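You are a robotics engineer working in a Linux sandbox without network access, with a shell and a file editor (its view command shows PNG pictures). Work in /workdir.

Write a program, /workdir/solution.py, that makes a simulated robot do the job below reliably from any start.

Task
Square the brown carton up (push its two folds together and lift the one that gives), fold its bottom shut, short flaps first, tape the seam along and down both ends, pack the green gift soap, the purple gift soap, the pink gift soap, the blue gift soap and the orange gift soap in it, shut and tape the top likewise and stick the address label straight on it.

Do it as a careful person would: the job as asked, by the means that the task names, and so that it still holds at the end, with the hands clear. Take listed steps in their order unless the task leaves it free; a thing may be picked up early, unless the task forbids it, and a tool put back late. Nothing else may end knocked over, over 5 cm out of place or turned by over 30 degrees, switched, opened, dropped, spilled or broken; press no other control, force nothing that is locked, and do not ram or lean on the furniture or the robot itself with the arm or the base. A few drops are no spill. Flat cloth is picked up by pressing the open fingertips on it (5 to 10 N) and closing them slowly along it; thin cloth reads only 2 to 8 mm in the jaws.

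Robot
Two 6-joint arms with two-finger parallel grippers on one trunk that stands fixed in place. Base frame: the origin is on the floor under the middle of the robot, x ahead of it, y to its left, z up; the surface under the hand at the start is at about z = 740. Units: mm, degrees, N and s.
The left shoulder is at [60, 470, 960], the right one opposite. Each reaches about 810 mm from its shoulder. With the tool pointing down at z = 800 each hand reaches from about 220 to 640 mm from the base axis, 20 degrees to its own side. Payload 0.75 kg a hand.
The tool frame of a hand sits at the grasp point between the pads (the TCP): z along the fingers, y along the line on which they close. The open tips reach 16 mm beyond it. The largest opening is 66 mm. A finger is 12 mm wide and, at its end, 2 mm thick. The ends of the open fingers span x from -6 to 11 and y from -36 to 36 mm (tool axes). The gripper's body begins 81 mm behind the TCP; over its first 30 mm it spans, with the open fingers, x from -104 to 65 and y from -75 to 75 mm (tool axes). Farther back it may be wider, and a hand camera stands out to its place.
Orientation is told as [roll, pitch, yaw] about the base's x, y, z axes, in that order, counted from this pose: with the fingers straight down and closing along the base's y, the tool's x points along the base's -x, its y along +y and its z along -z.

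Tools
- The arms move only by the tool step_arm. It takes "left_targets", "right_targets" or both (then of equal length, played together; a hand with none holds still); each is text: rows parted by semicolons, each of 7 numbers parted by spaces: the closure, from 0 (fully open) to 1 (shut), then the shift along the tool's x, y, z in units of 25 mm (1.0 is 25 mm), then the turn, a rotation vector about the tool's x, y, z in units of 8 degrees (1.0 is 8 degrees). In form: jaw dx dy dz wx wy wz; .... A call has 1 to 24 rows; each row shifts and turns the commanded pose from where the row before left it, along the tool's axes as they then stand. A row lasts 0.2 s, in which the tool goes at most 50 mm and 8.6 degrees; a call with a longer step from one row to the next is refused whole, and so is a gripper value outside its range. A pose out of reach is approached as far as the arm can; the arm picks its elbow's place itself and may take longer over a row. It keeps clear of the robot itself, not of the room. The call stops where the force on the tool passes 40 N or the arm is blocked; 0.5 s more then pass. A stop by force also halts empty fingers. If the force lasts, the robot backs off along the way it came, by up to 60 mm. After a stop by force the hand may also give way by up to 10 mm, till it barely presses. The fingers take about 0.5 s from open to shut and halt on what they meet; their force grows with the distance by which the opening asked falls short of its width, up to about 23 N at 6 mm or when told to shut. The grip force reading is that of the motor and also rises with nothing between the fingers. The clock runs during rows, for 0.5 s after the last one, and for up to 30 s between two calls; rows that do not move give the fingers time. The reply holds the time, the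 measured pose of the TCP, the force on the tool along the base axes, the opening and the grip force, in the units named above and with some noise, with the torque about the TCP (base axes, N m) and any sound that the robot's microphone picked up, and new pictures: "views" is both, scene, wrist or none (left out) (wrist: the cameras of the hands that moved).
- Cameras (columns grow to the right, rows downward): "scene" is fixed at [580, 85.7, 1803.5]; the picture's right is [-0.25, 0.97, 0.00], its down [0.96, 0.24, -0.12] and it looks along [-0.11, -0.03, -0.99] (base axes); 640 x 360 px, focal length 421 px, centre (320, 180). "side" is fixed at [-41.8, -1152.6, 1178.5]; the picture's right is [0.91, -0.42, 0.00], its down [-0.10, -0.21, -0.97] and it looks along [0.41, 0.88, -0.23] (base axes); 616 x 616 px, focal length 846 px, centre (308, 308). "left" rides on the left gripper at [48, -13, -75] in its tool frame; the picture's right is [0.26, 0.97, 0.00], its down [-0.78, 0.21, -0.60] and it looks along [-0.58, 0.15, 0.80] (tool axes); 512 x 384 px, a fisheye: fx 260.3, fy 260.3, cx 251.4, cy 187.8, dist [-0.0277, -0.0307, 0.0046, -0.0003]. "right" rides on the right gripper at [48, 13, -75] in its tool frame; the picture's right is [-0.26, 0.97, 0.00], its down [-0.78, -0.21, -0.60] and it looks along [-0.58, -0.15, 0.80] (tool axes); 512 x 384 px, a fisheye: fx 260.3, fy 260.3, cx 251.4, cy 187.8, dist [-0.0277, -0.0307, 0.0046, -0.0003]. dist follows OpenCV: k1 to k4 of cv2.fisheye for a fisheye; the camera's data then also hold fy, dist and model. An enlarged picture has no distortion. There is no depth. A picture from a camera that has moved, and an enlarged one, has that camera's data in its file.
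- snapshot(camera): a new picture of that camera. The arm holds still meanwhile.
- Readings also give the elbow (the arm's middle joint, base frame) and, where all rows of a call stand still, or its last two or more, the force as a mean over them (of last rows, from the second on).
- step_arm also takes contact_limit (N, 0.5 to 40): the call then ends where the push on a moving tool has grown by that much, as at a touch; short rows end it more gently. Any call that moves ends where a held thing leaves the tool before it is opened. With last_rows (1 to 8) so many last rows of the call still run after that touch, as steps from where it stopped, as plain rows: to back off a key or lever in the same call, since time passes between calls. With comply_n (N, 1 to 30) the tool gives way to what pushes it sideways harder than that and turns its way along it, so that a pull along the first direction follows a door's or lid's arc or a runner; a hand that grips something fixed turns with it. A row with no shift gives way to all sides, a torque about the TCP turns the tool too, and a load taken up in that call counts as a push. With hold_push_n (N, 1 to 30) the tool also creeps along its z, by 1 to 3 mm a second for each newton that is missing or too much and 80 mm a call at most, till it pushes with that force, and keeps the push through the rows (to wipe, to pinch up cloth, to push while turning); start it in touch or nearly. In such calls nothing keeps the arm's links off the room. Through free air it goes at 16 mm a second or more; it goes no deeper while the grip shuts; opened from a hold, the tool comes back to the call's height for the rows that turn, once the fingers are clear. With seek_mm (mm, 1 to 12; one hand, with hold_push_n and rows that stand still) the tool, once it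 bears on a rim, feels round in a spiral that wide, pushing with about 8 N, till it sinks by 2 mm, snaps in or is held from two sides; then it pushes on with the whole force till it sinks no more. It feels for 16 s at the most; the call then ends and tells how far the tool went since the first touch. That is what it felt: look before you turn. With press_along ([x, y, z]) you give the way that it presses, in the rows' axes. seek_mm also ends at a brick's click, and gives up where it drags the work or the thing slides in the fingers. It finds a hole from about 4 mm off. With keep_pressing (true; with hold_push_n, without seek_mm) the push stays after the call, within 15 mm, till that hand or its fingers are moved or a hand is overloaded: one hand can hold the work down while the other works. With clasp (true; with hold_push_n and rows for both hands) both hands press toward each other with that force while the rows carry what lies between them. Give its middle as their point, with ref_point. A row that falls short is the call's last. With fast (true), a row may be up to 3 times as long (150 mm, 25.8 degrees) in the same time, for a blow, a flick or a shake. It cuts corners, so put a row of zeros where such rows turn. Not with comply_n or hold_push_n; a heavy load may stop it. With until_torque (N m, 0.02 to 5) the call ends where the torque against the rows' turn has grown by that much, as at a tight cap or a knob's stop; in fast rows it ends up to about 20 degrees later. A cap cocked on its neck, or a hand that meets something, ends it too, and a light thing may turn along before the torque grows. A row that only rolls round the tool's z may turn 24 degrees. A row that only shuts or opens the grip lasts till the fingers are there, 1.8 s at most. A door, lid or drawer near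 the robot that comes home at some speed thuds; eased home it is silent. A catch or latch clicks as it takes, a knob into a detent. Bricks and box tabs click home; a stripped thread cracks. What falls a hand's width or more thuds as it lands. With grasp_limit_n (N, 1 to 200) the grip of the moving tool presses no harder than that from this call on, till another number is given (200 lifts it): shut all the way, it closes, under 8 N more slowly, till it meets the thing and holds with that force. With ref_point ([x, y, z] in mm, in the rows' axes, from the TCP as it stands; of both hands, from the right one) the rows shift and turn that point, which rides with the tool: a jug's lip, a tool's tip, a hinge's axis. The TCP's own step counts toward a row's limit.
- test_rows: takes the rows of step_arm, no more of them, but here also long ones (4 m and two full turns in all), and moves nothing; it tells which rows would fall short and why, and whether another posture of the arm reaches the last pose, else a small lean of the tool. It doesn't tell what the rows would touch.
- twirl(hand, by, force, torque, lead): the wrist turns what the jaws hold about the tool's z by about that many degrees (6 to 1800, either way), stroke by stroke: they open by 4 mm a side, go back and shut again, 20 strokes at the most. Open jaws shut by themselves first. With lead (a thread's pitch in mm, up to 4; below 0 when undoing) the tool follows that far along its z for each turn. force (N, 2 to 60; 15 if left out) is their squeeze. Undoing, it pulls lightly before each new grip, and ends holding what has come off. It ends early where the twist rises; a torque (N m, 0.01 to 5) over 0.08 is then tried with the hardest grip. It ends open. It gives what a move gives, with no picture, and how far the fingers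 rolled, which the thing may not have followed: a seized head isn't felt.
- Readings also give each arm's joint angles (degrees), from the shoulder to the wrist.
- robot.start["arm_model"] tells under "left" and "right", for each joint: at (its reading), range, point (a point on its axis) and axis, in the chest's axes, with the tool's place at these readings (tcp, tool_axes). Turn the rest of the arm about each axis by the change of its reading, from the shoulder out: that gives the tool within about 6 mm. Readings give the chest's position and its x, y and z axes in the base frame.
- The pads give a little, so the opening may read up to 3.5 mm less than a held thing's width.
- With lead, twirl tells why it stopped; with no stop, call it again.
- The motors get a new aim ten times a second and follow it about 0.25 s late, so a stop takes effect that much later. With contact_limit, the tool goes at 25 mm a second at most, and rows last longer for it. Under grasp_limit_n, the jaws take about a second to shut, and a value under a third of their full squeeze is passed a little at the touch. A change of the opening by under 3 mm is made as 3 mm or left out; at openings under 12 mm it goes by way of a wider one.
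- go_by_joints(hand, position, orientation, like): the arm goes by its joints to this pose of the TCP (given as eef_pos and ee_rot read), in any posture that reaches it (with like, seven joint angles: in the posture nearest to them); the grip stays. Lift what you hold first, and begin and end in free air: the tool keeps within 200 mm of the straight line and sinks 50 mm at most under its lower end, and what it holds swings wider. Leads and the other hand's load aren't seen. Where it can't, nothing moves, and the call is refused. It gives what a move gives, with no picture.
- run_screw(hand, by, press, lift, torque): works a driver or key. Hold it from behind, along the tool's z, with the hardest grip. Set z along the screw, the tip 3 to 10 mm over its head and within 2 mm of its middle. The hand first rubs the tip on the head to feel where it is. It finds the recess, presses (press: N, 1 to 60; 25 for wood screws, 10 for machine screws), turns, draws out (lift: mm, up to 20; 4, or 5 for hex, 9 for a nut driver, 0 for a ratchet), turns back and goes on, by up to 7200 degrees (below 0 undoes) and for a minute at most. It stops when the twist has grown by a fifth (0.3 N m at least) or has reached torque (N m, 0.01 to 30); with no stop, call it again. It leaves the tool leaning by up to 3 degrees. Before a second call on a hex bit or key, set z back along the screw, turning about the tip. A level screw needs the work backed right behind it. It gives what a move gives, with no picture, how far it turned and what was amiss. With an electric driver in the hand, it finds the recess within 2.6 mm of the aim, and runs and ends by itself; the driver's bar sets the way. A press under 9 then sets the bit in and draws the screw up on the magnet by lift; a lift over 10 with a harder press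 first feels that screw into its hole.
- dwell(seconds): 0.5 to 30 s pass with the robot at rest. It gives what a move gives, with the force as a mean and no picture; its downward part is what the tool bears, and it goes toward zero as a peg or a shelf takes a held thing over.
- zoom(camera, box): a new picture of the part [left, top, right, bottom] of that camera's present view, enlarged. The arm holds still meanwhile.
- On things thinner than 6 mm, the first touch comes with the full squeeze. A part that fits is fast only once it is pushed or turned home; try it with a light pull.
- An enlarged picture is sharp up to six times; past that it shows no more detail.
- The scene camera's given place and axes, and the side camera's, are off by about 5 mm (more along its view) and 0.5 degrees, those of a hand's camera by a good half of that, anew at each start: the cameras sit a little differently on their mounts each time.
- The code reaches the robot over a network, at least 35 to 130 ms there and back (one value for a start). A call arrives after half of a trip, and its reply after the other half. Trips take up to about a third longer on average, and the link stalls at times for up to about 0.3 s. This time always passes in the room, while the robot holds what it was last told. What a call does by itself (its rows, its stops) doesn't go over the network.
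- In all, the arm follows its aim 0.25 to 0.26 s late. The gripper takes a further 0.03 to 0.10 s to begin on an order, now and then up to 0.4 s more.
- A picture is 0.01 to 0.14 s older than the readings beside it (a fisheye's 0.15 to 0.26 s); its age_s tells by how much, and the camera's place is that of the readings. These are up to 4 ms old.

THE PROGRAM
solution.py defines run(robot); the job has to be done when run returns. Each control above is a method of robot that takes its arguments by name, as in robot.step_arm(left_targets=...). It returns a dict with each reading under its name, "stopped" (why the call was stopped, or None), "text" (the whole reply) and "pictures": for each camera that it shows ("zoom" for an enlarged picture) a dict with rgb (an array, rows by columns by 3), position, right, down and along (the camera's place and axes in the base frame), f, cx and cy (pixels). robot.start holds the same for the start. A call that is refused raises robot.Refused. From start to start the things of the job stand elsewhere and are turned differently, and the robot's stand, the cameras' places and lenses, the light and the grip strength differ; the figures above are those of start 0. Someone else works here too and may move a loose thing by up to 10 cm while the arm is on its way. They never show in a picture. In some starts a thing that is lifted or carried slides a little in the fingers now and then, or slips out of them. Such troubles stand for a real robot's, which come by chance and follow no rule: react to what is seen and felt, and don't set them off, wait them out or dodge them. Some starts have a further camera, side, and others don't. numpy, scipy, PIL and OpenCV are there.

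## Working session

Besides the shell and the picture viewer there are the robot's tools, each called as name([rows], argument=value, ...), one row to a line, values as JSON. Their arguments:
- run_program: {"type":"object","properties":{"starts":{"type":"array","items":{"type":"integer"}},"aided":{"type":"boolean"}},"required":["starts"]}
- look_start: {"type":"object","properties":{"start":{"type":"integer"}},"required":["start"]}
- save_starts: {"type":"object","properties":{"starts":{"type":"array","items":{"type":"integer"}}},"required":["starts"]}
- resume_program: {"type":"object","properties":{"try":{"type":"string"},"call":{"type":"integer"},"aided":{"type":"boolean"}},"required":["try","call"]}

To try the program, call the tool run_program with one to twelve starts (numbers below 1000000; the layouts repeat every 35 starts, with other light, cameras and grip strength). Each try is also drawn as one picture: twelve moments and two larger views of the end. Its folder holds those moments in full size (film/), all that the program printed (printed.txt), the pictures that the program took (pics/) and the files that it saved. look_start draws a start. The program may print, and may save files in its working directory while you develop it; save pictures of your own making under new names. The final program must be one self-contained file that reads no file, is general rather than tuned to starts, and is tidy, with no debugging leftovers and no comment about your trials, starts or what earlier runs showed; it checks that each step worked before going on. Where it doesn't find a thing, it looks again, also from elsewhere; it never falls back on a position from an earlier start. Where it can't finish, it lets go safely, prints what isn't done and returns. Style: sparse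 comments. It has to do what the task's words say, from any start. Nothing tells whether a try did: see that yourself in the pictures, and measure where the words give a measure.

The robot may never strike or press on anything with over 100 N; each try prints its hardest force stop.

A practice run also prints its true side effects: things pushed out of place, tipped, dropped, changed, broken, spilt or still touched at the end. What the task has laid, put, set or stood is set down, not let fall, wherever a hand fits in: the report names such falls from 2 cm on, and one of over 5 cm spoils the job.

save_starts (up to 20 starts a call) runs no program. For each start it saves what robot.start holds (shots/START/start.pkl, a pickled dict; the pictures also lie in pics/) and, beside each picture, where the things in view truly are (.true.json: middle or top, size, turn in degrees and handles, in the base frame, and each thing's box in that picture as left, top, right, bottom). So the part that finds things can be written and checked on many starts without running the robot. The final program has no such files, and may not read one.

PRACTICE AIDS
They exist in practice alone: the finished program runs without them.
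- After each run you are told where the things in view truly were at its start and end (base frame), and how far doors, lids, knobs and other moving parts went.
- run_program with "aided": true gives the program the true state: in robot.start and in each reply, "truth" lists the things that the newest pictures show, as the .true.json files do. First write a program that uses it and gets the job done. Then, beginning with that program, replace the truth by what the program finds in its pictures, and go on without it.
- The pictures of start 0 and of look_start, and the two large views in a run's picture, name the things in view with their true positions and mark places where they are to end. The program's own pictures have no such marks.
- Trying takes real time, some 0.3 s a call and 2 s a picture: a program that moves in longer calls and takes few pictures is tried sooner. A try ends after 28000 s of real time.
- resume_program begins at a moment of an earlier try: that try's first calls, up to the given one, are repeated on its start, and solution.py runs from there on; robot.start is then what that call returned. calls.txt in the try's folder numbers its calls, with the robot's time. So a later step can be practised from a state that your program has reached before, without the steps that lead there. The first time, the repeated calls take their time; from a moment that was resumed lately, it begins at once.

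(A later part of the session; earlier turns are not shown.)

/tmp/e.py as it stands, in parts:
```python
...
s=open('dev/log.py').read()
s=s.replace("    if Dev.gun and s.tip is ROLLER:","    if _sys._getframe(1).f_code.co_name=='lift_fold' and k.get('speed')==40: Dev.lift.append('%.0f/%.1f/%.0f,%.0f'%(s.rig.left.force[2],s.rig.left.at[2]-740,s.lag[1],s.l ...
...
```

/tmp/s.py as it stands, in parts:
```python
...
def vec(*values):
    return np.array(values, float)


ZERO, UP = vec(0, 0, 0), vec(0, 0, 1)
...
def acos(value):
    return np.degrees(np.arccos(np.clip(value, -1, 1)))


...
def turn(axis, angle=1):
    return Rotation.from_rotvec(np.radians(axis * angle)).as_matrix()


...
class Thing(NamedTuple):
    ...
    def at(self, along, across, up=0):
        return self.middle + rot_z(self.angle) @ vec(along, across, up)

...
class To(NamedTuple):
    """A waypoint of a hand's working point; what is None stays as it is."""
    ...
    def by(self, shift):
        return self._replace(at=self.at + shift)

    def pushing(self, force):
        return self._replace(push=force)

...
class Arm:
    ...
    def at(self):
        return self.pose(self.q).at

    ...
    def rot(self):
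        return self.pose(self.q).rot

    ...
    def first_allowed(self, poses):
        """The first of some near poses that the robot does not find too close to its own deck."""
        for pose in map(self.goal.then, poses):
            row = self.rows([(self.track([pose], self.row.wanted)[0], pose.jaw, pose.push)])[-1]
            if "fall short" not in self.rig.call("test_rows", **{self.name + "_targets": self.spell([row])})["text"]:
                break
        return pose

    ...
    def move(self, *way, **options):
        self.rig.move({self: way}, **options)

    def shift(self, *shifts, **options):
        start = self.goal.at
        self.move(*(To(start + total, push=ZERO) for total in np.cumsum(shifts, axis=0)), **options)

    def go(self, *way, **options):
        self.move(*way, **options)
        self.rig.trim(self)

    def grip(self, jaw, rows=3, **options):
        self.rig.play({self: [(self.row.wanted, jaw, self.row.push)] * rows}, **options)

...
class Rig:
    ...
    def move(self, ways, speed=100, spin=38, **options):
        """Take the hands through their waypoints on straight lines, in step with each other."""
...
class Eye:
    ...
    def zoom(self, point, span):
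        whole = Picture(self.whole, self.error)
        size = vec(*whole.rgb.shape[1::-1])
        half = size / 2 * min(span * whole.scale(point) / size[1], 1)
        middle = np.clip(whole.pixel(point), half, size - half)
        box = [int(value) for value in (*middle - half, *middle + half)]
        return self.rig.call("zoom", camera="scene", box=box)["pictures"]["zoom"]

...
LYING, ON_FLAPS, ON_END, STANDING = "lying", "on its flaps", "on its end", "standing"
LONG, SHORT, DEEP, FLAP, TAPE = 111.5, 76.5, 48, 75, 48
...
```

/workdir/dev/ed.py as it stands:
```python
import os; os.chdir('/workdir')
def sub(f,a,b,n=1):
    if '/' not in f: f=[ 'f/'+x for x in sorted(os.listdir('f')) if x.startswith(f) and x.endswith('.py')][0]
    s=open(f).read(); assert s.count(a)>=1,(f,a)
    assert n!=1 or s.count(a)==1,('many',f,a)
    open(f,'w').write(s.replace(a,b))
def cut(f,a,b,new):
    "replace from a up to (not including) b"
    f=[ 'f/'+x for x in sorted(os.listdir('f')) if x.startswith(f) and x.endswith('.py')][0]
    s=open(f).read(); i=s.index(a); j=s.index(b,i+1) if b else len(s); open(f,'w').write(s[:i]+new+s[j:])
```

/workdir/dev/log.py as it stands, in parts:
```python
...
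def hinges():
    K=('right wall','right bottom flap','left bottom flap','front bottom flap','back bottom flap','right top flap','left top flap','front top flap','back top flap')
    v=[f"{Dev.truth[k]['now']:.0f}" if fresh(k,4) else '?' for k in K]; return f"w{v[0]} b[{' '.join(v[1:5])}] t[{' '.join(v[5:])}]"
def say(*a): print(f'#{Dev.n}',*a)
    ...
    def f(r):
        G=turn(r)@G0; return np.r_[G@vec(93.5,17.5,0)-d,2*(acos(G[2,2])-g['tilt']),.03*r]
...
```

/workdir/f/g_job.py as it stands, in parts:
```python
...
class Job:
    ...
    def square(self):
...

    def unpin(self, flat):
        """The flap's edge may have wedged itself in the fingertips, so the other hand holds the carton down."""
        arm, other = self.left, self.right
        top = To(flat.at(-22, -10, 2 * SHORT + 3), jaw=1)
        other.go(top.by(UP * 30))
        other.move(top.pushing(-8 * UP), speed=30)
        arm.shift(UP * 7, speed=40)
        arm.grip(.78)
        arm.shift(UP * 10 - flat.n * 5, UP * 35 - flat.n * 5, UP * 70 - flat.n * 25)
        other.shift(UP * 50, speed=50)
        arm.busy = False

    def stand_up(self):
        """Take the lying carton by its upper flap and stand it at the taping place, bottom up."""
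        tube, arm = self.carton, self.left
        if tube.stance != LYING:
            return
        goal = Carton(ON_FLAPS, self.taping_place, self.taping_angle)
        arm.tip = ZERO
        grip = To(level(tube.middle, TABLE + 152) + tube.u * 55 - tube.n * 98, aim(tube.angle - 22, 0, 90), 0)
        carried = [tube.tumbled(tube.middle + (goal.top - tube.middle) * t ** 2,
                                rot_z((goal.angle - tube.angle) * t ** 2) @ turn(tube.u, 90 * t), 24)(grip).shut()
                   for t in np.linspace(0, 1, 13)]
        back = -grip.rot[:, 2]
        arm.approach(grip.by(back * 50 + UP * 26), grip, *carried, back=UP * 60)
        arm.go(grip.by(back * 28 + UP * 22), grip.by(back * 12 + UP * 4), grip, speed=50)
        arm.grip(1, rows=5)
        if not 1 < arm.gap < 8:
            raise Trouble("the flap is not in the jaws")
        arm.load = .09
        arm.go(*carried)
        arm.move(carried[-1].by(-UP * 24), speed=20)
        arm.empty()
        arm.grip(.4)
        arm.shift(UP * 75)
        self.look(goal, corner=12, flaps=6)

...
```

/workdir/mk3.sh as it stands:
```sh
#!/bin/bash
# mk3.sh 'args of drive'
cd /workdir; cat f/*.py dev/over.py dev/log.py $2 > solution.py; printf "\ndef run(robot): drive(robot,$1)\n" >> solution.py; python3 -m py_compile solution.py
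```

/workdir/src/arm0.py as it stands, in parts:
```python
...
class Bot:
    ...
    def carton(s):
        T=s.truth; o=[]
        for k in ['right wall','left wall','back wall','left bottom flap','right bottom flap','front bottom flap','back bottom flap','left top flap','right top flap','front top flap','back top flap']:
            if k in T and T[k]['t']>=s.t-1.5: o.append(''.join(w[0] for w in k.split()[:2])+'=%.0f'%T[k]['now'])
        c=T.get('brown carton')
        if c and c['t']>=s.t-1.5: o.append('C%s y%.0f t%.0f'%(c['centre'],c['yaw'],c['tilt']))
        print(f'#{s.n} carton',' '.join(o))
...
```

View /workdir/v/a.png

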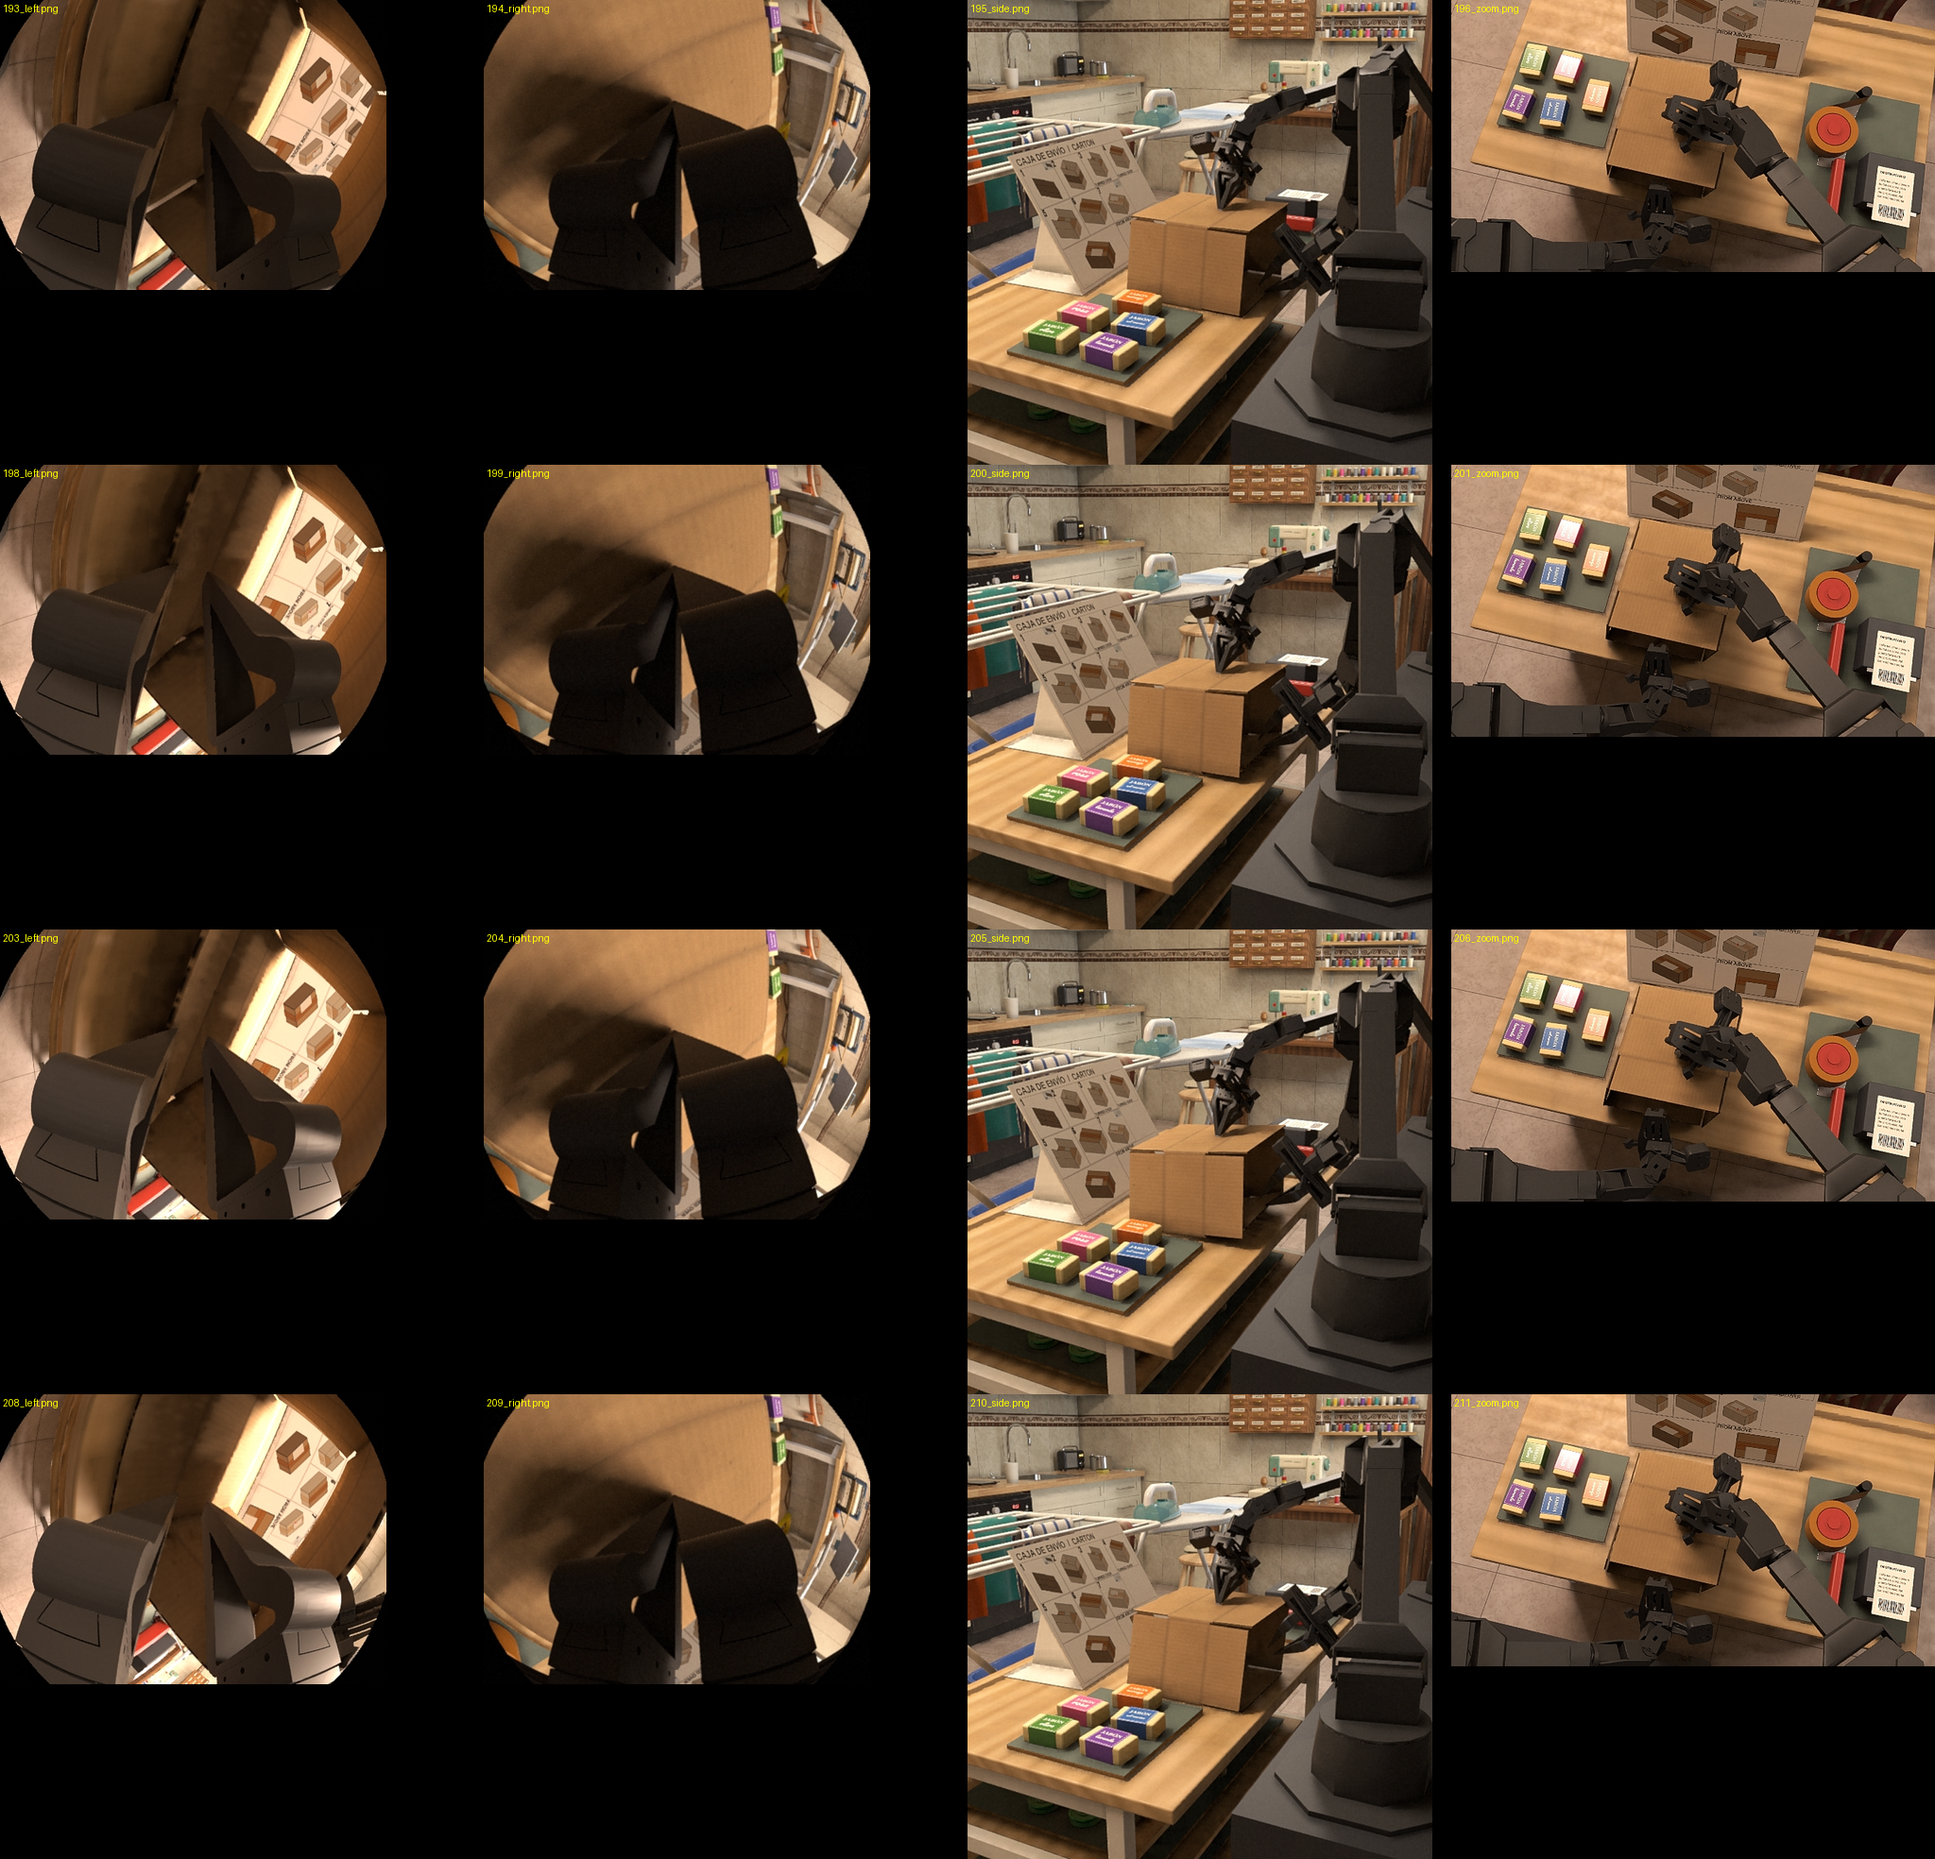

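```bash
cd /workdir/dev; python3 - <<'E'
from ed import *
cut('g','    def unpin(self, flat):','    def stand_up(self):','''    def unpin(self, flat):
        """A fingertip may have got under the flap's edge, so it is drawn out level while the carton is held."""
        arm, other = self.left, self.right
        top = To(flat.at(-22, -10, 2 * SHORT + 3), jaw=1)
        other.go(top.by(UP * 30))
        other.move(top.pushing(2 * flat.u - 7 * UP), speed=30)
        arm.shift(UP * 6, speed=40)
        arm.grip(.78)
        out = arm.first_allowed(To(arm.goal.at - flat.n * 22 + UP * 3, turn(flat.u, steeper) @ arm.goal.rot)
                                for steeper in range(0, 13, 3))
        arm.move(out, out.by(UP * 20 - flat.n * 12), out.by(UP * 50 - flat.n * 17), speed=25, spin=15)
        arm.shift(UP * 65 - flat.n * 10, speed=60)
        other.shift(UP * 50, speed=50)
        arm.busy = False

''')
sub('g','''        tube, arm = self.carton, self.left
        if tube.stance != LYING:
            return
        goal =''','''        if self.carton.stance != LYING:
            return
        self.square()
        tube, arm = self.carton, self.left
        goal =''')
open('dev/ov_un.py','w').write('''
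_un=Job.unpin
def unpin(s,flat):
    mv=Arm.move
    def m(a,*w,**k):
        mv(a,*w,**k); f=lambda v:vec(v@flat.u,v@flat.n,v[2]).round()
        if a is s.left: s.eye.zoom(flat.top,400); say('un',f(a.at-flat.top),'lag',f(a.lag),a.force,'dip %.0f'%(acos(a.rot[2,2])-90),hinges())
    Arm.move=m
    try: _un(s,flat)
    finally: Arm.move=mv
Job.unpin=unpin
''')
E
cd /workdir; ./mk3.sh "last=2" dev/ov_un.py
```

```text
(no output)
```

run_program(starts=[211,219,212,198,208,220], aided=true)

```text
start 211: the program ran to its end; ended at 297 s after 184 calls; force stops 0; side effects: none; picture: runs/164_start211/film.png
truly, at the start (base frame, mm): brown carton middle [351.0, 13.0, 742.0], turned -88.0 degrees; green gift soap middle [484.0, 169.0, 764.0], turned 5.0 degrees; brown carton inside top [311.0, 12.0, 818.0], turned -88.0 degrees; purple gift soap middle [594.0, 173.0, 764.0], turned -2.0 degrees; pink gift soap middle [481.0, 254.0, 764.0], turned 0.0 degrees; blue gift soap middle [591.0, 258.0, 764.0], turned 7.0 degrees; orange gift soap middle [533.0, 341.0, 764.0], turned 4.0 degrees; address label middle [325.0, -515.0, 824.0], turned -91.0 degrees; brown carton back wall middle [355.0, -137.0, 751.0], turned to 178.0 degrees (shut 90.0, open 0.0); brown carton left wall middle [350.0, 48.0, 748.0], turned to 2.0 degrees (shut 90.0, open 0.0); brown carton back bottom flap middle [271.0, -139.0, 751.0], turned to 0.0 degrees (shut 90.0, open 0.0); brown carton front bottom flap middle [267.0, 10.0, 742.0], turned to 0.0 degrees (shut 90.0, open 0.0); brown carton back top flap middle [439.0, -135.0, 751.0], turned to 0.0 degrees (shut 90.0, open 0.0); brown carton left bottom flap middle [270.0, 46.0, 748.0], turned to 0.0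 degrees (shut 90.0, open 0.0); brown carton right wall middle [356.0, -173.0, 744.0], turned to 2.0 degrees (shut 90.0, open 0.0); brown carton front top flap middle [435.0, 15.0, 742.0], turned to 0.0 degrees (shut 90.0, open 0.0)
truly, at the end (base frame, mm): brown carton middle [316.0, -170.0, 861.0], turned -40.0 degrees; green gift soap middle [484.0, 169.0, 764.0], turned 5.0 degrees; brown carton inside top [365.0, -111.0, 901.0], turned -40.0 degrees; purple gift soap middle [594.0, 173.0, 764.0], turned -2.0 degrees; pink gift soap middle [481.0, 254.0, 764.0], turned 0.0 degrees; blue gift soap middle [591.0, 258.0, 764.0], turned 7.0 degrees; orange gift soap middle [533.0, 341.0, 764.0], turned 4.0 degrees; address label middle [325.0, -515.0, 824.0], turned -91.0 degrees; label feeder middle [351.0, -515.0, 786.0], turned -91.0 degrees
truly, parts that move: brown carton back wall turns from 90 (shut) to 0 (open) degrees: 178 at the start, 45 to 178 on the way, 91.3 at the end; brown carton left wall turns from 90 (shut) to 0 (open) degrees: 2 at the start, 2 to 135 on the way, 88.7 at the end; brown carton back bottom flap turns from 90 (shut) to 0 (open) degrees: 0 at the start, -1.7 to 3.4 on the way, 0.4 at the end; brown carton front bottom flap turns from 90 (shut) to 0 (open) degrees: 0 at the start, -1.9 to 0 on the way, 0 at the end; brown carton back top flap turns from 90 (shut) to 0 (open) degrees: 0 at the start, 0 to 0 on the way, 0 at the end; brown carton left bottom flap turns from 90 (shut) to 0 (open) degrees: 0 at the start, -0.1 to 0.4 on the way, -0.1 at the end; brown carton right wall turns from 90 (shut) to 0 (open) degrees: 2 at the start, 2 to 135 on the way, 88.7 at the end; brown carton front top flap turns from 90 (shut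) to 0 (open) degrees: 0 at the start, 0 to 0.4 on the way, 0.4 at the end

start 219: the program ran to its end; ended at 316 s after 188 calls; force stops 0; side effects: none; picture: runs/164_start219/film.png
truly, at the start (base frame, mm): brown carton middle [451.0, 45.0, 742.0], turned -80.0 degrees; green gift soap middle [569.0, 422.0, 764.0], turned -177.0 degrees; brown carton inside top [412.0, 38.0, 818.0], turned -80.0 degrees; purple gift soap middle [459.0, 421.0, 764.0], turned 176.0 degrees; pink gift soap middle [569.0, 337.0, 764.0], turned 178.0 degrees; blue gift soap middle [459.0, 336.0, 764.0], turned -175.0 degrees; orange gift soap middle [514.0, 252.0, 764.0], turned -178.0 degrees; address label middle [423.0, -426.0, 824.0], turned -90.0 degrees; brown carton front bottom flap middle [369.0, 31.0, 742.0], turned to 0.0 degrees (shut 90.0, open 0.0); brown carton back bottom flap middle [394.0, -117.0, 751.0], turned to 0.0 degrees (shut 90.0, open 0.0); brown carton left bottom flap middle [366.0, 66.0, 748.0], turned to 0.0 degrees (shut 90.0, open 0.0); brown carton back wall middle [477.0, -103.0, 751.0], turned to 178.0 degrees (shut 90.0, open 0.0); brown carton left wall middle [445.0, 80.0, 748.0], turned to 2.0 degrees (shut 90.0, open 0.0); brown carton front top flap middle [534.0, 60.0, 742.0], turned to 0.0 degrees (shut 90.0, open 0.0); brown carton back top flap middle [560.0, -88.0, 751.0], turned to 0.0 degrees (shut 90.0, open 0.0); brown carton left top flap middle [524.0, 94.0, 748.0], turned to 0.0 degrees (shut 90.0, open 0.0)
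truly, at the end (base frame, mm): brown carton middle [353.0, -125.0, 861.0], turned -43.0 degrees; green gift soap middle [569.0, 422.0, 764.0], turned -177.0 degrees; brown carton inside top [405.0, -69.0, 901.0], turned -43.0 degrees; purple gift soap middle [459.0, 421.0, 764.0], turned 176.0 degrees; pink gift soap middle [569.0, 337.0, 764.0], turned 178.0 degrees; blue gift soap middle [459.0, 336.0, 764.0], turned -175.0 degrees; orange gift soap middle [514.0, 252.0, 764.0], turned -178.0 degrees; address label middle [423.0, -426.0, 824.0], turned -90.0 degrees
truly, parts that move: brown carton front bottom flap turns from 90 (shut) to 0 (open) degrees: 0 at the start, 0 to 3 on the way, 0.1 at the end; brown carton back bottom flap turns from 90 (shut) to 0 (open) degrees: 0 at the start, -1.6 to 1.9 on the way, -1.4 at the end; brown carton left bottom flap turns from 90 (shut) to 0 (open) degrees: 0 at the start, 0 to 0.8 on the way, 0.8 at the end; brown carton back wall turns from 90 (shut) to 0 (open) degrees: 178 at the start, 45.5 to 178 on the way, 95 at the end; brown carton left wall turns from 90 (shut) to 0 (open) degrees: 2 at the start, 2 to 134.5 on the way, 85 at the end; brown carton front top flap turns from 90 (shut) to 0 (open) degrees: 0 at the start, 0 to 0 on the way, 0 at the end; brown carton back top flap turns from 90 (shut) to 0 (open) degrees: 0 at the start, 0 to 0.1 on the way, 0.1 at the end; brown carton left top flap turns from 90 (shut) to 0 (open) degrees: 0 at the start, 0 to 0 on the way, 0 at the end

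start 212: the program ran to its end; ended at 298 s after 164 calls; force stops 0; side effects: none; picture: runs/164_start212/film.png
truly, at the start (base frame, mm): brown carton middle [445.0, 83.0, 742.0], turned -113.0 degrees; green gift soap middle [426.0, 421.0, 764.0], turned -81.0 degrees; brown carton inside top [409.0, 99.0, 818.0], turned -113.0 degrees; purple gift soap middle [437.0, 312.0, 764.0], turned -88.0 degrees; pink gift soap middle [510.0, 431.0, 764.0], turned -86.0 degrees; blue gift soap middle [522.0, 321.0, 764.0], turned -79.0 degrees; orange gift soap middle [601.0, 385.0, 764.0], turned -82.0 degrees; address label middle [410.0, -429.0, 824.0], turned -92.0 degrees; brown carton back wall middle [386.0, -54.0, 751.0], turned to 178.0 degrees (shut 90.0, open 0.0); brown carton back bottom flap middle [309.0, -21.0, 751.0], turned to 0.0 degrees (shut 90.0, open 0.0); brown carton right bottom flap middle [299.0, -55.0, 744.0], turned to -0.0 degrees (shut 90.0, open 0.0); brown carton back top flap middle [463.0, -87.0, 751.0], turned to 0.0 degrees (shut 90.0, open 0.0); brown carton front bottom flap middle [368.0, 117.0, 742.0], turned to 0.0 degrees (shut 90.0, open 0.0); brown carton left bottom flap middle [386.0, 147.0, 748.0], turned to 0.0 degrees (shut 90.0, open 0.0); brown carton left wall middle [459.0, 116.0, 748.0], turned to 2.0 degrees (shut 90.0, open 0.0); brown carton front top flap middle [522.0, 50.0, 742.0], turned to 0.0 degrees (shut 90.0, open 0.0)
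truly, at the end (base frame, mm): brown carton middle [338.0, -140.0, 861.0], turned -40.0 degrees; green gift soap middle [426.0, 421.0, 764.0], turned -81.0 degrees; brown carton inside top [388.0, -81.0, 901.0], turned -40.0 degrees; purple gift soap middle [437.0, 312.0, 764.0], turned -88.0 degrees; pink gift soap middle [510.0, 431.0, 764.0], turned -86.0 degrees; blue gift soap middle [522.0, 321.0, 764.0], turned -79.0 degrees; orange gift soap middle [601.0, 385.0, 764.0], turned -82.0 degrees; address label middle [410.0, -429.0, 824.0], turned -92.0 degrees
truly, parts that move: brown carton back wall turns from 90 (shut) to 0 (open) degrees: 178 at the start, 45 to 178 on the way, 90.1 at the end; brown carton back bottom flap turns from 90 (shut) to 0 (open) degrees: 0 at the start, -1.5 to 3.2 on the way, -0.6 at the end; brown carton right bottom flap turns from 90 (shut) to 0 (open) degrees: -0 at the start, -0 to 9 on the way, 1.4 at the end; brown carton back top flap turns from 90 (shut) to 0 (open) degrees: 0 at the start, 0 to 0 on the way, -0 at the end; brown carton front bottom flap turns from 90 (shut) to 0 (open) degrees: 0 at the start, -5 to 0.1 on the way, 0 at the end; brown carton left bottom flap turns from 90 (shut) to 0 (open) degrees: 0 at the start, 0 to 0.4 on the way, 0.3 at the end; brown carton left wall turns from 90 (shut) to 0 (open) degrees: 2 at the start, 2 to 135 on the way, 89.9 at the end; brown carton front top flap turns from 90 (shut) to 0 (open) degrees: 0 at the start, 0 to 2.2 on the way, 1.3 at the end

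start 198: the program ran to its end; ended at 269 s after 160 calls; force stops 0; side effects: none; picture: runs/164_start198/film.png
truly, at the start (base frame, mm): brown carton middle [462.0, 94.0, 742.0], turned -92.0 degrees; green gift soap middle [341.0, 414.0, 764.0], turned -78.0 degrees; brown carton inside top [422.0, 95.0, 818.0], turned -92.0 degrees; purple gift soap middle [358.0, 305.0, 764.0], turned -85.0 degrees; pink gift soap middle [425.0, 427.0, 764.0], turned -83.0 degrees; blue gift soap middle [442.0, 318.0, 764.0], turned -76.0 degrees; orange gift soap middle [518.0, 385.0, 764.0], turned -79.0 degrees; address label middle [364.0, -382.0, 824.0], turned -91.0 degrees; brown carton back bottom flap middle [372.0, -53.0, 751.0], turned to 0.0 degrees (shut 90.0, open 0.0); brown carton front bottom flap middle [378.0, 97.0, 742.0], turned to 0.0 degrees (shut 90.0, open 0.0); brown carton back wall middle [456.0, -56.0, 751.0], turned to 178.0 degrees (shut 90.0, open 0.0); brown carton left bottom flap middle [383.0, 132.0, 748.0], turned to 0.0 degrees (shut 90.0, open 0.0); soap board middle [434.0, 372.0, 744.0], turned -81.0 degrees; brown carton left wall middle [463.0, 129.0, 748.0], turned to 2.0 degrees (shut 90.0, open 0.0); brown carton back top flap middle [540.0, -59.0, 751.0], turned to 0.0 degrees (shut 90.0, open 0.0); brown carton front top flap middle [545.0, 91.0, 742.0], turned to 0.0 degrees (shut 90.0, open 0.0)
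truly, at the end (base frame, mm): brown carton middle [328.0, -106.0, 861.0], turned -36.0 degrees; green gift soap middle [341.0, 414.0, 764.0], turned -78.0 degrees; brown carton inside top [373.0, -44.0, 901.0], turned -36.0 degrees; purple gift soap middle [358.0, 305.0, 764.0], turned -85.0 degrees; pink gift soap middle [425.0, 427.0, 764.0], turned -83.0 degrees; blue gift soap middle [442.0, 318.0, 764.0], turned -76.0 degrees; orange gift soap middle [518.0, 385.0, 764.0], turned -79.0 degrees; address label middle [364.0, -382.0, 824.0], turned -91.0 degrees
truly, parts that move: brown carton back bottom flap turns from 90 (shut) to 0 (open) degrees: 0 at the start, -1.7 to 3.1 on the way, -0.6 at the end; brown carton front bottom flap turns from 90 (shut) to 0 (open) degrees: 0 at the start, -4.9 to 0.2 on the way, 0.2 at the end; brown carton back wall turns from 90 (shut) to 0 (open) degrees: 178 at the start, 45 to 178 on the way, 91.1 at the end; brown carton left bottom flap turns from 90 (shut) to 0 (open) degrees: 0 at the start, 0 to 0.5 on the way, 0.5 at the end; brown carton left wall turns from 90 (shut) to 0 (open) degrees: 2 at the start, 2 to 135 on the way, 88.9 at the end; brown carton back top flap turns from 90 (shut) to 0 (open) degrees: 0 at the start, 0 to 0 on the way, 0 at the end; brown carton front top flap turns from 90 (shut) to 0 (open) degrees: 0 at the start, 0 to 2.2 on the way, 1.3 at the end; brown carton left top flap turns from 90 (shut) to 0 (open) degrees: 0 at the start, 0 to 0 on the way, 0 at the end

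start 208: the program ran to its end; ended at 373 s after 210 calls; force stops 0; side effects: none; picture: runs/164_start208/film.png
truly, at the start (base frame, mm): brown carton middle [475.0, 168.0, 742.0], turned -76.0 degrees; green gift soap middle [422.0, 378.0, 764.0], turned -2.0 degrees; brown carton inside top [436.0, 159.0, 818.0], turned -76.0 degrees; purple gift soap middle [532.0, 369.0, 764.0], turned -9.0 degrees; pink gift soap middle [429.0, 463.0, 764.0], turned -7.0 degrees; blue gift soap middle [539.0, 454.0, 764.0], turned 0.0 degrees; orange gift soap middle [491.0, 543.0, 764.0], turned -3.0 degrees; address label middle [416.0, -311.0, 824.0], turned -90.0 degrees; brown carton back bottom flap middle [430.0, 3.0, 751.0], turned to 0.0 degrees (shut 90.0, open 0.0); brown carton front bottom flap middle [393.0, 148.0, 742.0], turned to 0.0 degrees (shut 90.0, open 0.0); brown carton back wall middle [511.0, 23.0, 751.0], turned to 178.0 degrees (shut 90.0, open 0.0); brown carton left bottom flap middle [389.0, 183.0, 748.0], turned to 0.0 degrees (shut 90.0, open 0.0); brown carton left wall middle [466.0, 202.0, 748.0], turned to 2.0 degrees (shut 90.0, open 0.0); soap board middle [484.0, 458.0, 744.0], turned -5.0 degrees; brown carton back top flap middle [592.0, 43.0, 751.0], turned to 0.0 degrees (shut 90.0, open 0.0); red tape gun middle [504.0, -185.0, 778.0], turned 0.0 degrees
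truly, at the end (base frame, mm): brown carton middle [363.0, -31.0, 861.0], turned -35.0 degrees; green gift soap middle [422.0, 378.0, 764.0], turned -2.0 degrees; brown carton inside top [408.0, 31.0, 901.0], turned -35.0 degrees; purple gift soap middle [532.0, 369.0, 764.0], turned -9.0 degrees; pink gift soap middle [429.0, 463.0, 764.0], turned -7.0 degrees; blue gift soap middle [539.0, 454.0, 764.0], turned 0.0 degrees; orange gift soap middle [491.0, 543.0, 764.0], turned -3.0 degrees; address label middle [416.0, -311.0, 824.0], turned -90.0 degrees
truly, parts that move: brown carton back bottom flap turns from 90 (shut) to 0 (open) degrees: 0 at the start, -1.6 to 0.8 on the way, -1.4 at the end; brown carton front bottom flap turns from 90 (shut) to 0 (open) degrees: 0 at the start, -5.5 to 0.8 on the way, 0.1 at the end; brown carton back wall turns from 90 (shut) to 0 (open) degrees: 178 at the start, 45 to 178 on the way, 90.7 at the end; brown carton left bottom flap turns from 90 (shut) to 0 (open) degrees: 0 at the start, 0 to 0.4 on the way, 0.2 at the end; brown carton left wall turns from 90 (shut) to 0 (open) degrees: 2 at the start, 2 to 135 on the way, 89.3 at the end; brown carton back top flap turns from 90 (shut) to 0 (open) degrees: 0 at the start, 0 to 0.3 on the way, 0.3 at the end; brown carton left top flap turns from 90 (shut) to 0 (open) degrees: 0 at the start, 0 to 0 on the way, 0 at the end; brown carton front top flap turns from 90 (shut) to 0 (open) degrees: 0 at the start, 0 to 2.5 on the way, 1.3 at the end

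start 220: the program ran to its end; ended at 307 s after 168 calls; force stops 2, the hardest at 40 N; side effects: none; picture: runs/164_start220/film.png
truly, at the start (base frame, mm): brown carton middle [453.0, -69.0, 742.0], turned -92.0 degrees; green gift soap middle [342.0, 292.0, 764.0], turned -90.0 degrees; brown carton inside top [413.0, -68.0, 818.0], turned -92.0 degrees; purple gift soap middle [336.0, 183.0, 764.0], turned -97.0 degrees; pink gift soap middle [427.0, 288.0, 764.0], turned -95.0 degrees; blue gift soap middle [421.0, 178.0, 764.0], turned -88.0 degrees; orange gift soap middle [509.0, 229.0, 764.0], turned -91.0 degrees; address label middle [366.0, -528.0, 824.0], turned -90.0 degrees; soap board middle [424.0, 233.0, 744.0], turned -93.0 degrees; brown carton left bottom flap middle [374.0, -31.0, 748.0], turned to 0.0 degrees (shut 90.0, open 0.0); brown carton left wall middle [454.0, -34.0, 748.0], turned to 2.0 degrees (shut 90.0, open 0.0); brown carton front bottom flap middle [369.0, -66.0, 742.0], turned to 0.0 degrees (shut 90.0, open 0.0); brown carton back bottom flap middle [364.0, -216.0, 751.0], turned to 0.0 degrees (shut 90.0, open 0.0); brown carton left top flap middle [534.0, -37.0, 748.0], turned to 0.0 degrees (shut 90.0, open 0.0); brown carton right bottom flap middle [366.0, -251.0, 744.0], turned to -0.0 degrees (shut 90.0, open 0.0); brown carton back wall middle [448.0, -219.0, 751.0], turned to 178.0 degrees (shut 90.0, open 0.0)
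truly, at the end (base frame, mm): brown carton middle [321.0, -161.0, 861.0], turned -42.0 degrees; green gift soap middle [342.0, 292.0, 764.0], turned -90.0 degrees; brown carton inside top [372.0, -104.0, 901.0], turned -42.0 degrees; purple gift soap middle [336.0, 183.0, 764.0], turned -97.0 degrees; pink gift soap middle [427.0, 288.0, 764.0], turned -95.0 degrees; blue gift soap middle [421.0, 178.0, 764.0], turned -88.0 degrees; orange gift soap middle [509.0, 229.0, 764.0], turned -91.0 degrees; address label middle [366.0, -528.0, 824.0], turned -90.0 degrees; label feeder middle [392.0, -528.0, 786.0], turned -90.0 degrees; tape board middle [445.0, -462.0, 744.0], turned -90.0 degrees
truly, parts that move: brown carton left bottom flap turns from 90 (shut) to 0 (open) degrees: 0 at the start, 0 to 0.4 on the way, 0.2 at the end; brown carton left wall turns from 90 (shut) to 0 (open) degrees: 2 at the start, 2 to 135 on the way, 88.4 at the end; brown carton front bottom flap turns from 90 (shut) to 0 (open) degrees: 0 at the start, -4.1 to 9.6 on the way, 1.1 at the end; brown carton back bottom flap turns from 90 (shut) to 0 (open) degrees: 0 at the start, -1.7 to 0.9 on the way, -0.2 at the end; brown carton left top flap turns from 90 (shut) to 0 (open) degrees: 0 at the start, 0 to 1.4 on the way, 1.4 at the end; brown carton right bottom flap turns from 90 (shut) to 0 (open) degrees: -0 at the start, -0 to 7.9 on the way, 1.1 at the end; brown carton back wall turns from 90 (shut) to 0 (open) degrees: 178 at the start, 45 to 178 on the way, 91.6 at the end; brown carton right wall turns from 90 (shut) to 0 (open) degrees: 2 at the start, 2 to 135 on the way, 88.4 at the end
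```

```bash
cd /workdir; for s in 211 219 212 198 208 220; do echo "-- $s"; sed -n '/end pin/,$p' runs/164_start$s/log.txt | grep -v "felt\|gap" | cut -c1-150; done
```

```text
-- 211
#101 end pin lz746
#102 look lying [461 -13   0   2   0   0   0   0] moved [ 4 -1  0] true-est [  3.8 -10.8  -1.1] w2 b[-0 -0 -0 0] t[? ? 0 ?]
#134 lift dip43 4/5.9 5/5.9/1,0 6/5.9/1,0 6/5.9/-2,-2 5/5.9/-3,-1 5/5.9/-4,-1 5/5.9/-4,-1 4/5.9/-5,-2 5/5.9/-5,-3 5/5.9/-5,-4 3/5.8/-3,-11
#140 un [ -21. -117.   11.] lag [-3. -1.  1.] [4.8, -22.2, -9.3] dip 41 w94 b[2 -0 -0 -1] t[-0 ? ? 0]
#143 NOTE left hand out of reach, approached as far as the arm can: row 6 (row 6: the arm would meet the robot's body; short by 4.0 mm and 0.0 degrees
#144 NOTE left hand out of reach, approached as far as the arm can: row 1 (row 1: the arm would meet the robot's body; short by 5.0 mm and 0.0 degrees
#145 NOTE left hand out of reach, approached as far as the arm can: row 1 (row 1: the arm would meet the robot's body; short by 4.0 mm and 0.0 degrees
#146 NOTE left hand out of reach, approached as far as the arm can: row 1 (row 1: the arm would meet the robot's body; short by 5.0 mm and 0.0 degrees
#147 NOTE left hand out of reach, approached as far as the arm can: row 1 (row 1: the arm would meet the robot's body; short by 5.0 mm and 0.0 degrees
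#148 NOTE left hand out of reach, approached as far as the arm can: row 1 (row 1: the arm would meet the robot's body; short by 4.0 mm and 0.0 degrees
#149 NOTE left hand out of reach, approached as far as the arm can: row 1 (row 1: the arm would meet the robot's body; short by 4.0 mm and 0.0 degrees
#150 NOTE left hand out of reach, approached as far as the arm can: row 1 (row 1: the arm would meet the robot's body; short by 4.0 mm and 0.0 degrees
#151 NOTE left hand out of reach, approached as far as the arm can: row 1 (row 1: the arm would meet the robot's body; short by 4.0 mm and 0.0 degrees
#152 NOTE left hand out of reach, approached as far as the arm can: row 1 (row 1: the arm would meet the robot's body; short by 4.0 mm and 0.0 degrees
#153 NOTE left hand out of reach, approached as far as the arm can: row 1 (row 1: the arm would meet the robot's body; short by 4.0 mm and 0.0 degrees
#154 NOTE left hand out of reach, approached as far as the arm can: row 1 (row 1: the arm would meet the robot's body; short by 4.0 mm and 0.0 degrees
#155 un [ -23. -140.   16.] lag [ -1. -17.  49.] [3.5, -21.2, -9.2] dip 40 w94 b[2 -0 0 -1] t[-0 ? ? 0]
#156 NOTE left hand out of reach, approached as far as the arm can: row 1 (row 1: the arm would meet the robot's body; short by 11.0 mm and 0.0 degree
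#157 NOTE left hand out of reach, approached as far as the arm can: row 1 (row 1: the arm would meet the robot's body; short by 11.0 mm and 0.0 degree
#158 NOTE left hand out of reach, approached as far as the arm can: row 1 (row 1: the arm would meet the robot's body; short by 12.0 mm and 0.0 degree
#159 NOTE left hand out of reach, approached as far as the arm can: row 1 (row 1: the arm would meet the robot's body; short by 15.0 mm and 1.0 degree
#160 NOTE left hand out of reach, approached as far as the arm can: row 1 (row 1: the arm would meet the robot's body; short by 11.0 mm and 0.0 degree
#161 NOTE left hand out of reach, approached as far as the arm can: row 1 (row 1: the arm would meet the robot's body; short by 10.0 mm and 0.0 degree
#162 un [ -23. -140.   16.] lag [ -1. -27. 114.] [3.2, -20.8, -9.5] dip 40 w94 b[2 -0 0 -1] t[-0 ? ? 0]
#167 look lying [464  -4   0  91   0   0   0   0] moved [3 9 1] true-est [  4.3 -12.8   0.1] w93 b[2 -0 0 -1] t[-0 ? ? 0]
#167 == 2 stand it bottom up t256 real211
#184 look on its [ 363 -103   50   90   -3    0   -1    1] moved [-3  2  0] true-est [ 3.2 -8.6 -1. ] -1 w89 b[2 -0 0 0] t[? ? ? 0]
#184 DONE t297 real242
-- 219
#119 end pin lz743
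#120 look lying [475  63  -1   2   0   0   0   0] moved [2 0 0] true-est [-10.    2.4  -1.1] w? b[? 0 -0 0] t[? 0 0 0]
#155 lift dip42 14/3.5 15/3.4/-1,1 15/3.4/-2,-1 15/3.4/-3,-0 15/3.4/-4,-0 15/3.4/-4,0 15/3.4/-5,-1 14/3.4/-6,-2 15/3.4/-10,-7 15/3.4/-13,-12 15/3.4/-1
#161 un [ -22. -116.   10.] lag [-2. -0. -1.] [2.1, -6.0, -7.2] dip 41 w87 b[1 1 -0 -1] t[-0 0 0 0]
#165 un [ -26. -156.   64.] lag [ 2.  0. -1.] [3.8, -12.2, -7.9] dip 41 w87 b[1 1 0 -1] t[-0 ? ? 0]
#167 un [ -25. -165.  129.] lag [ 1. -0. -1.] [0.6, -0.8, -6.4] dip 41 w87 b[1 1 0 -1] t[-0 ? ? 0]
#171 look lying [475  62  -1  87   0   0   0   0] moved [ 0 -1  0] true-est [-11.3   2.5  -0. ] w86 b[1 1 0 -1] t[-0 ? ? 0]
#171 == 2 stand it bottom up t277 real220
#188 look on its [419 -75  47  87  -1   0  -3   1] moved [-1  3 -1] true-est [-9.6  2.1 -1. ] -4 w85 b[1 1 0 -1] t[? ? ? 0]
#188 DONE t316 real250
-- 212
#96 end pin lz745
#97 look lying [471  65  -1   2   0   0   0   0] moved [ 2 -1  0] true-est [ 3.6  2.6 -1.1] w? b[0 0 -0 0] t[? 0 0 ?]
#130 FORCE r 28 [-12. -21.  14.] [52. 40. 77. 49. 32. 21.] ['square', 'lift_fold_', 'lift_fold']
#133 lift dip42 13/4.6 15/4.6/-1,1 15/4.6/-1,-0 15/4.6/-0,1 15/4.6/-0,2 15/4.6/-3,0 15/4.5/-2,1 14/4.5/-5,-1 15/4.5/-3,-1 15/4.5/-4,-2 16/4.4/-2,-10
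#139 un [ -17. -114.    9.] lag [-4. -1.  2.] [3.1, -8.4, -8.4] dip 41 w94 b[2 0 0 -1] t[? ? 1 0]
#143 un [ -20. -154.   64.] lag [-1. -0. -1.] [3.6, -12.8, -8.0] dip 41 w94 b[2 0 0 -1] t[? ? ? 0]
#145 un [ -20. -164.  128.] lag [-1. -0.  1.] [1.2, -0.4, -7.0] dip 41 w94 b[2 0 0 -1] t[? ? ? 0]
#149 look lying [473  69   0  93   0   0   0   0] moved [2 4 1] true-est [2.3 1.9 0.2] w92 b[2 0 0 -1] t[? ? ? 0]
#149 == 2 stand it bottom up t258 real209
#164 look on its [383 -82  50  90  -1   0  -2   1] moved [-2  0  0] true-est [ 4.1  1.2 -1. ] 0 w90 b[1 0 0 -1] t[? ? ? -0]
#164 DONE t298 real238
-- 198
#91 end pin lz745
#92 look lying [475 111  -1   2   0   0   0   0] moved [ 2 -1  0] true-est [-9.6  0.3 -1.1] w? b[? 0 -0 0] t[? 0 0 0]
#125 FORCE r 29 [-12. -23.  13.] [56. 48. 62. 36. 38. 41.] ['square', 'lift_fold_', 'lift_fold']
#128 lift dip42 14/5.5 15/5.4/-1,1 16/5.4/-0,1 16/5.4/-1,-0 15/5.4/-2,-1 16/5.4/-2,-1 16/5.4/-2,-1 16/5.4/-4,-3 15/5.4/-5,-3 16/5.4/-5,-5 17/5.1/-3,-1
#134 un [ -20. -114.   11.] lag [-3. -2.  1.] [2.5, -6.6, -8.1] dip 41 w? b[2 0 0 -0] t[-0 0 1 0]
#138 un [ -23. -155.   65.] lag [-1. -0. -1.] [2.4, -9.1, -9.3] dip 41 w? b[2 0 0 -0] t[-0 ? ? 0]
#140 un [ -22. -166.  130.] lag [-1.  0. -0.] [0.4, -0.8, -7.8] dip 41 w? b[2 0 0 -0] t[-0 ? ? 0]
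#144 look lying [476 115  -1  92   0   0   0   0] moved [1 4 1] true-est [-9.7 -0.6  0.1] w? b[2 0 0 -0] t[-0 ? ? 0]
#144 == 2 stand it bottom up t232 real193
#160 look on its [383 -43  54  88  -1   0  -1   0] moved [-2  4  1] true-est [-8.8 -2.2 -1. ] -1 w89 b[2 0 0 -1] t[? ? ? 0]
#160 DONE t269 real220
-- 208
#140 end pin lz743
#141 look lying [474 183   0   2   0   0   0   0] moved [0 0 0] true-est [ 3.7 -2.4 -1.1] w? b[? 0 -0 0] t[? 0 0 0]
#174 lift dip41 14/3.2 15/3.1/-0,2 15/3.1/-1,1 15/3.1/-3,-1 15/3.1/-3,-0 15/3.1/-2,-0 15/3.1/-4,-1 15/3.1/-8,-7 16/3.1/-7,-7 16/3.1/-6,-5 16/3.2/-4,-1
#179 un [ -21. -116.    9.] lag [-2.  1.  0.] [1.4, -2.9, -8.7] dip 41 w93 b[2 0 0 -0] t[-0 0 1 0]
#182 NOTE left hand out of reach, approached as far as the arm can: row 17 (row 17: the arm would meet the robot's body; short by 4.0 mm and 0.0 degre
#183 un [ -24. -154.   56.] lag [ 0. -0.  7.] [3.6, -6.9, -7.3] dip 41 w93 b[2 0 0 -0] t[-0 ? ? 0]
#184 NOTE left hand out of reach, approached as far as the arm can: row 1 (row 1: the arm would meet the robot's body; short by 11.0 mm and 0.0 degree
#185 NOTE left hand out of reach, approached as far as the arm can: row 1 (row 1: the arm would meet the robot's body; short by 11.0 mm and 0.0 degree
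#186 NOTE left hand out of reach, approached as far as the arm can: row 1 (row 1: the arm would meet the robot's body; short by 11.0 mm and 0.0 degree
#187 NOTE left hand out of reach, approached as far as the arm can: row 1 (row 1: the arm would meet the robot's body; short by 12.0 mm and 0.0 degree
#188 NOTE left hand out of reach, approached as far as the arm can: row 1 (row 1: the arm would meet the robot's body; short by 13.0 mm and 0.0 degree
#189 NOTE left hand out of reach, approached as far as the arm can: row 1 (row 1: the arm would meet the robot's body; short by 11.0 mm and 0.0 degree
#190 un [ -24. -154.   56.] lag [  0. -10.  72.] [2.0, -7.9, -8.4] dip 41 w93 b[2 0 0 -0] t[-0 ? ? 0]
#195 look lying [474 184   0  93   0   0   0   0] moved [1 1 0] true-est [ 2.6 -2.6  0.2] w93 b[2 0 0 -0] t[-0 ? ? 0]
#195 == 2 stand it bottom up t336 real259
#210 look on its [407  35  55  89  -2   0  -1   0] moved [1 9 0] true-est [ 2.  -4.4 -1. ] -2 w89 b[2 0 0 -1] t[? ? ? 0]
#210 DONE t373 real288
-- 220
#97 end pin lz744
#98 look lying [475 -30  -1   2   0   0   0   0] moved [ 3 -1  0] true-est [-3.3 -3.2 -1.1] w2 b[0 0 -0 0] t[? ? 0 ?]
#128 FORCE r 29 [-13. -19.  17.] [42. 29. 98. 65. 35. -1.] ['square', 'lift_fold_', 'lift_fold']
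#131 lift dip43 14/4.2 18/3.6/-0,-2 18/3.6/0,-1 18/3.6/-2,-2 17/3.6/-2,-2 16/3.6/-3,-2 17/3.6/-4,-2 17/3.6/-5,-3 18/3.6/-4,-5 16/3.6/-5,-5 19/3.6/-2,-
#136 un [ -18. -114.    8.] lag [-5. -3.  3.] [2.8, -9.4, -9.7] dip 42 w95 b[2 0 3 -0] t[? ? ? 0]
#139 STOP stopped in row 17 (left hand): the force on the tool passed its limit at 40 N (t
#139 FORCE l 11 [-2. 10.  1.] [ 77.  57.  64. -53.  67.  18.] ['unpin', 'unpin', 'm']
#141 w96 b[1 0 10 -0] t[-1 ? ? 0]
#143 STOP stopped in row 7 (left hand): the force on the tool passed its limit at 40 N (th
#143 FORCE l 7 [ 1. -7.  0.] [ 79.  52.  65. -50.  73.  14.] ['let_go', 'shift']
Trying again: stopped in row 17 (left hand): the force on the tool passed its limit at 40 N (the readings are from after the stop); the commanded pose
#149 look lying [447 -18   2  95  -1  -3 -24  25] moved [-28  13   3] true-est [-11.4   4.5   0.5] w93 b[1 0 1 -0] t[? ? ? 0]
#149 == 2 stand it bottom up t250 real224
#168 look on its [ 377 -102   49   89   -2   -1   -1    2] moved [-8  3  0] true-est [-3.3 -3.1 -1. ] -2 w88 b[1 0 1 -0] t[? ? ? 0]
#168 DONE t307 real262
```

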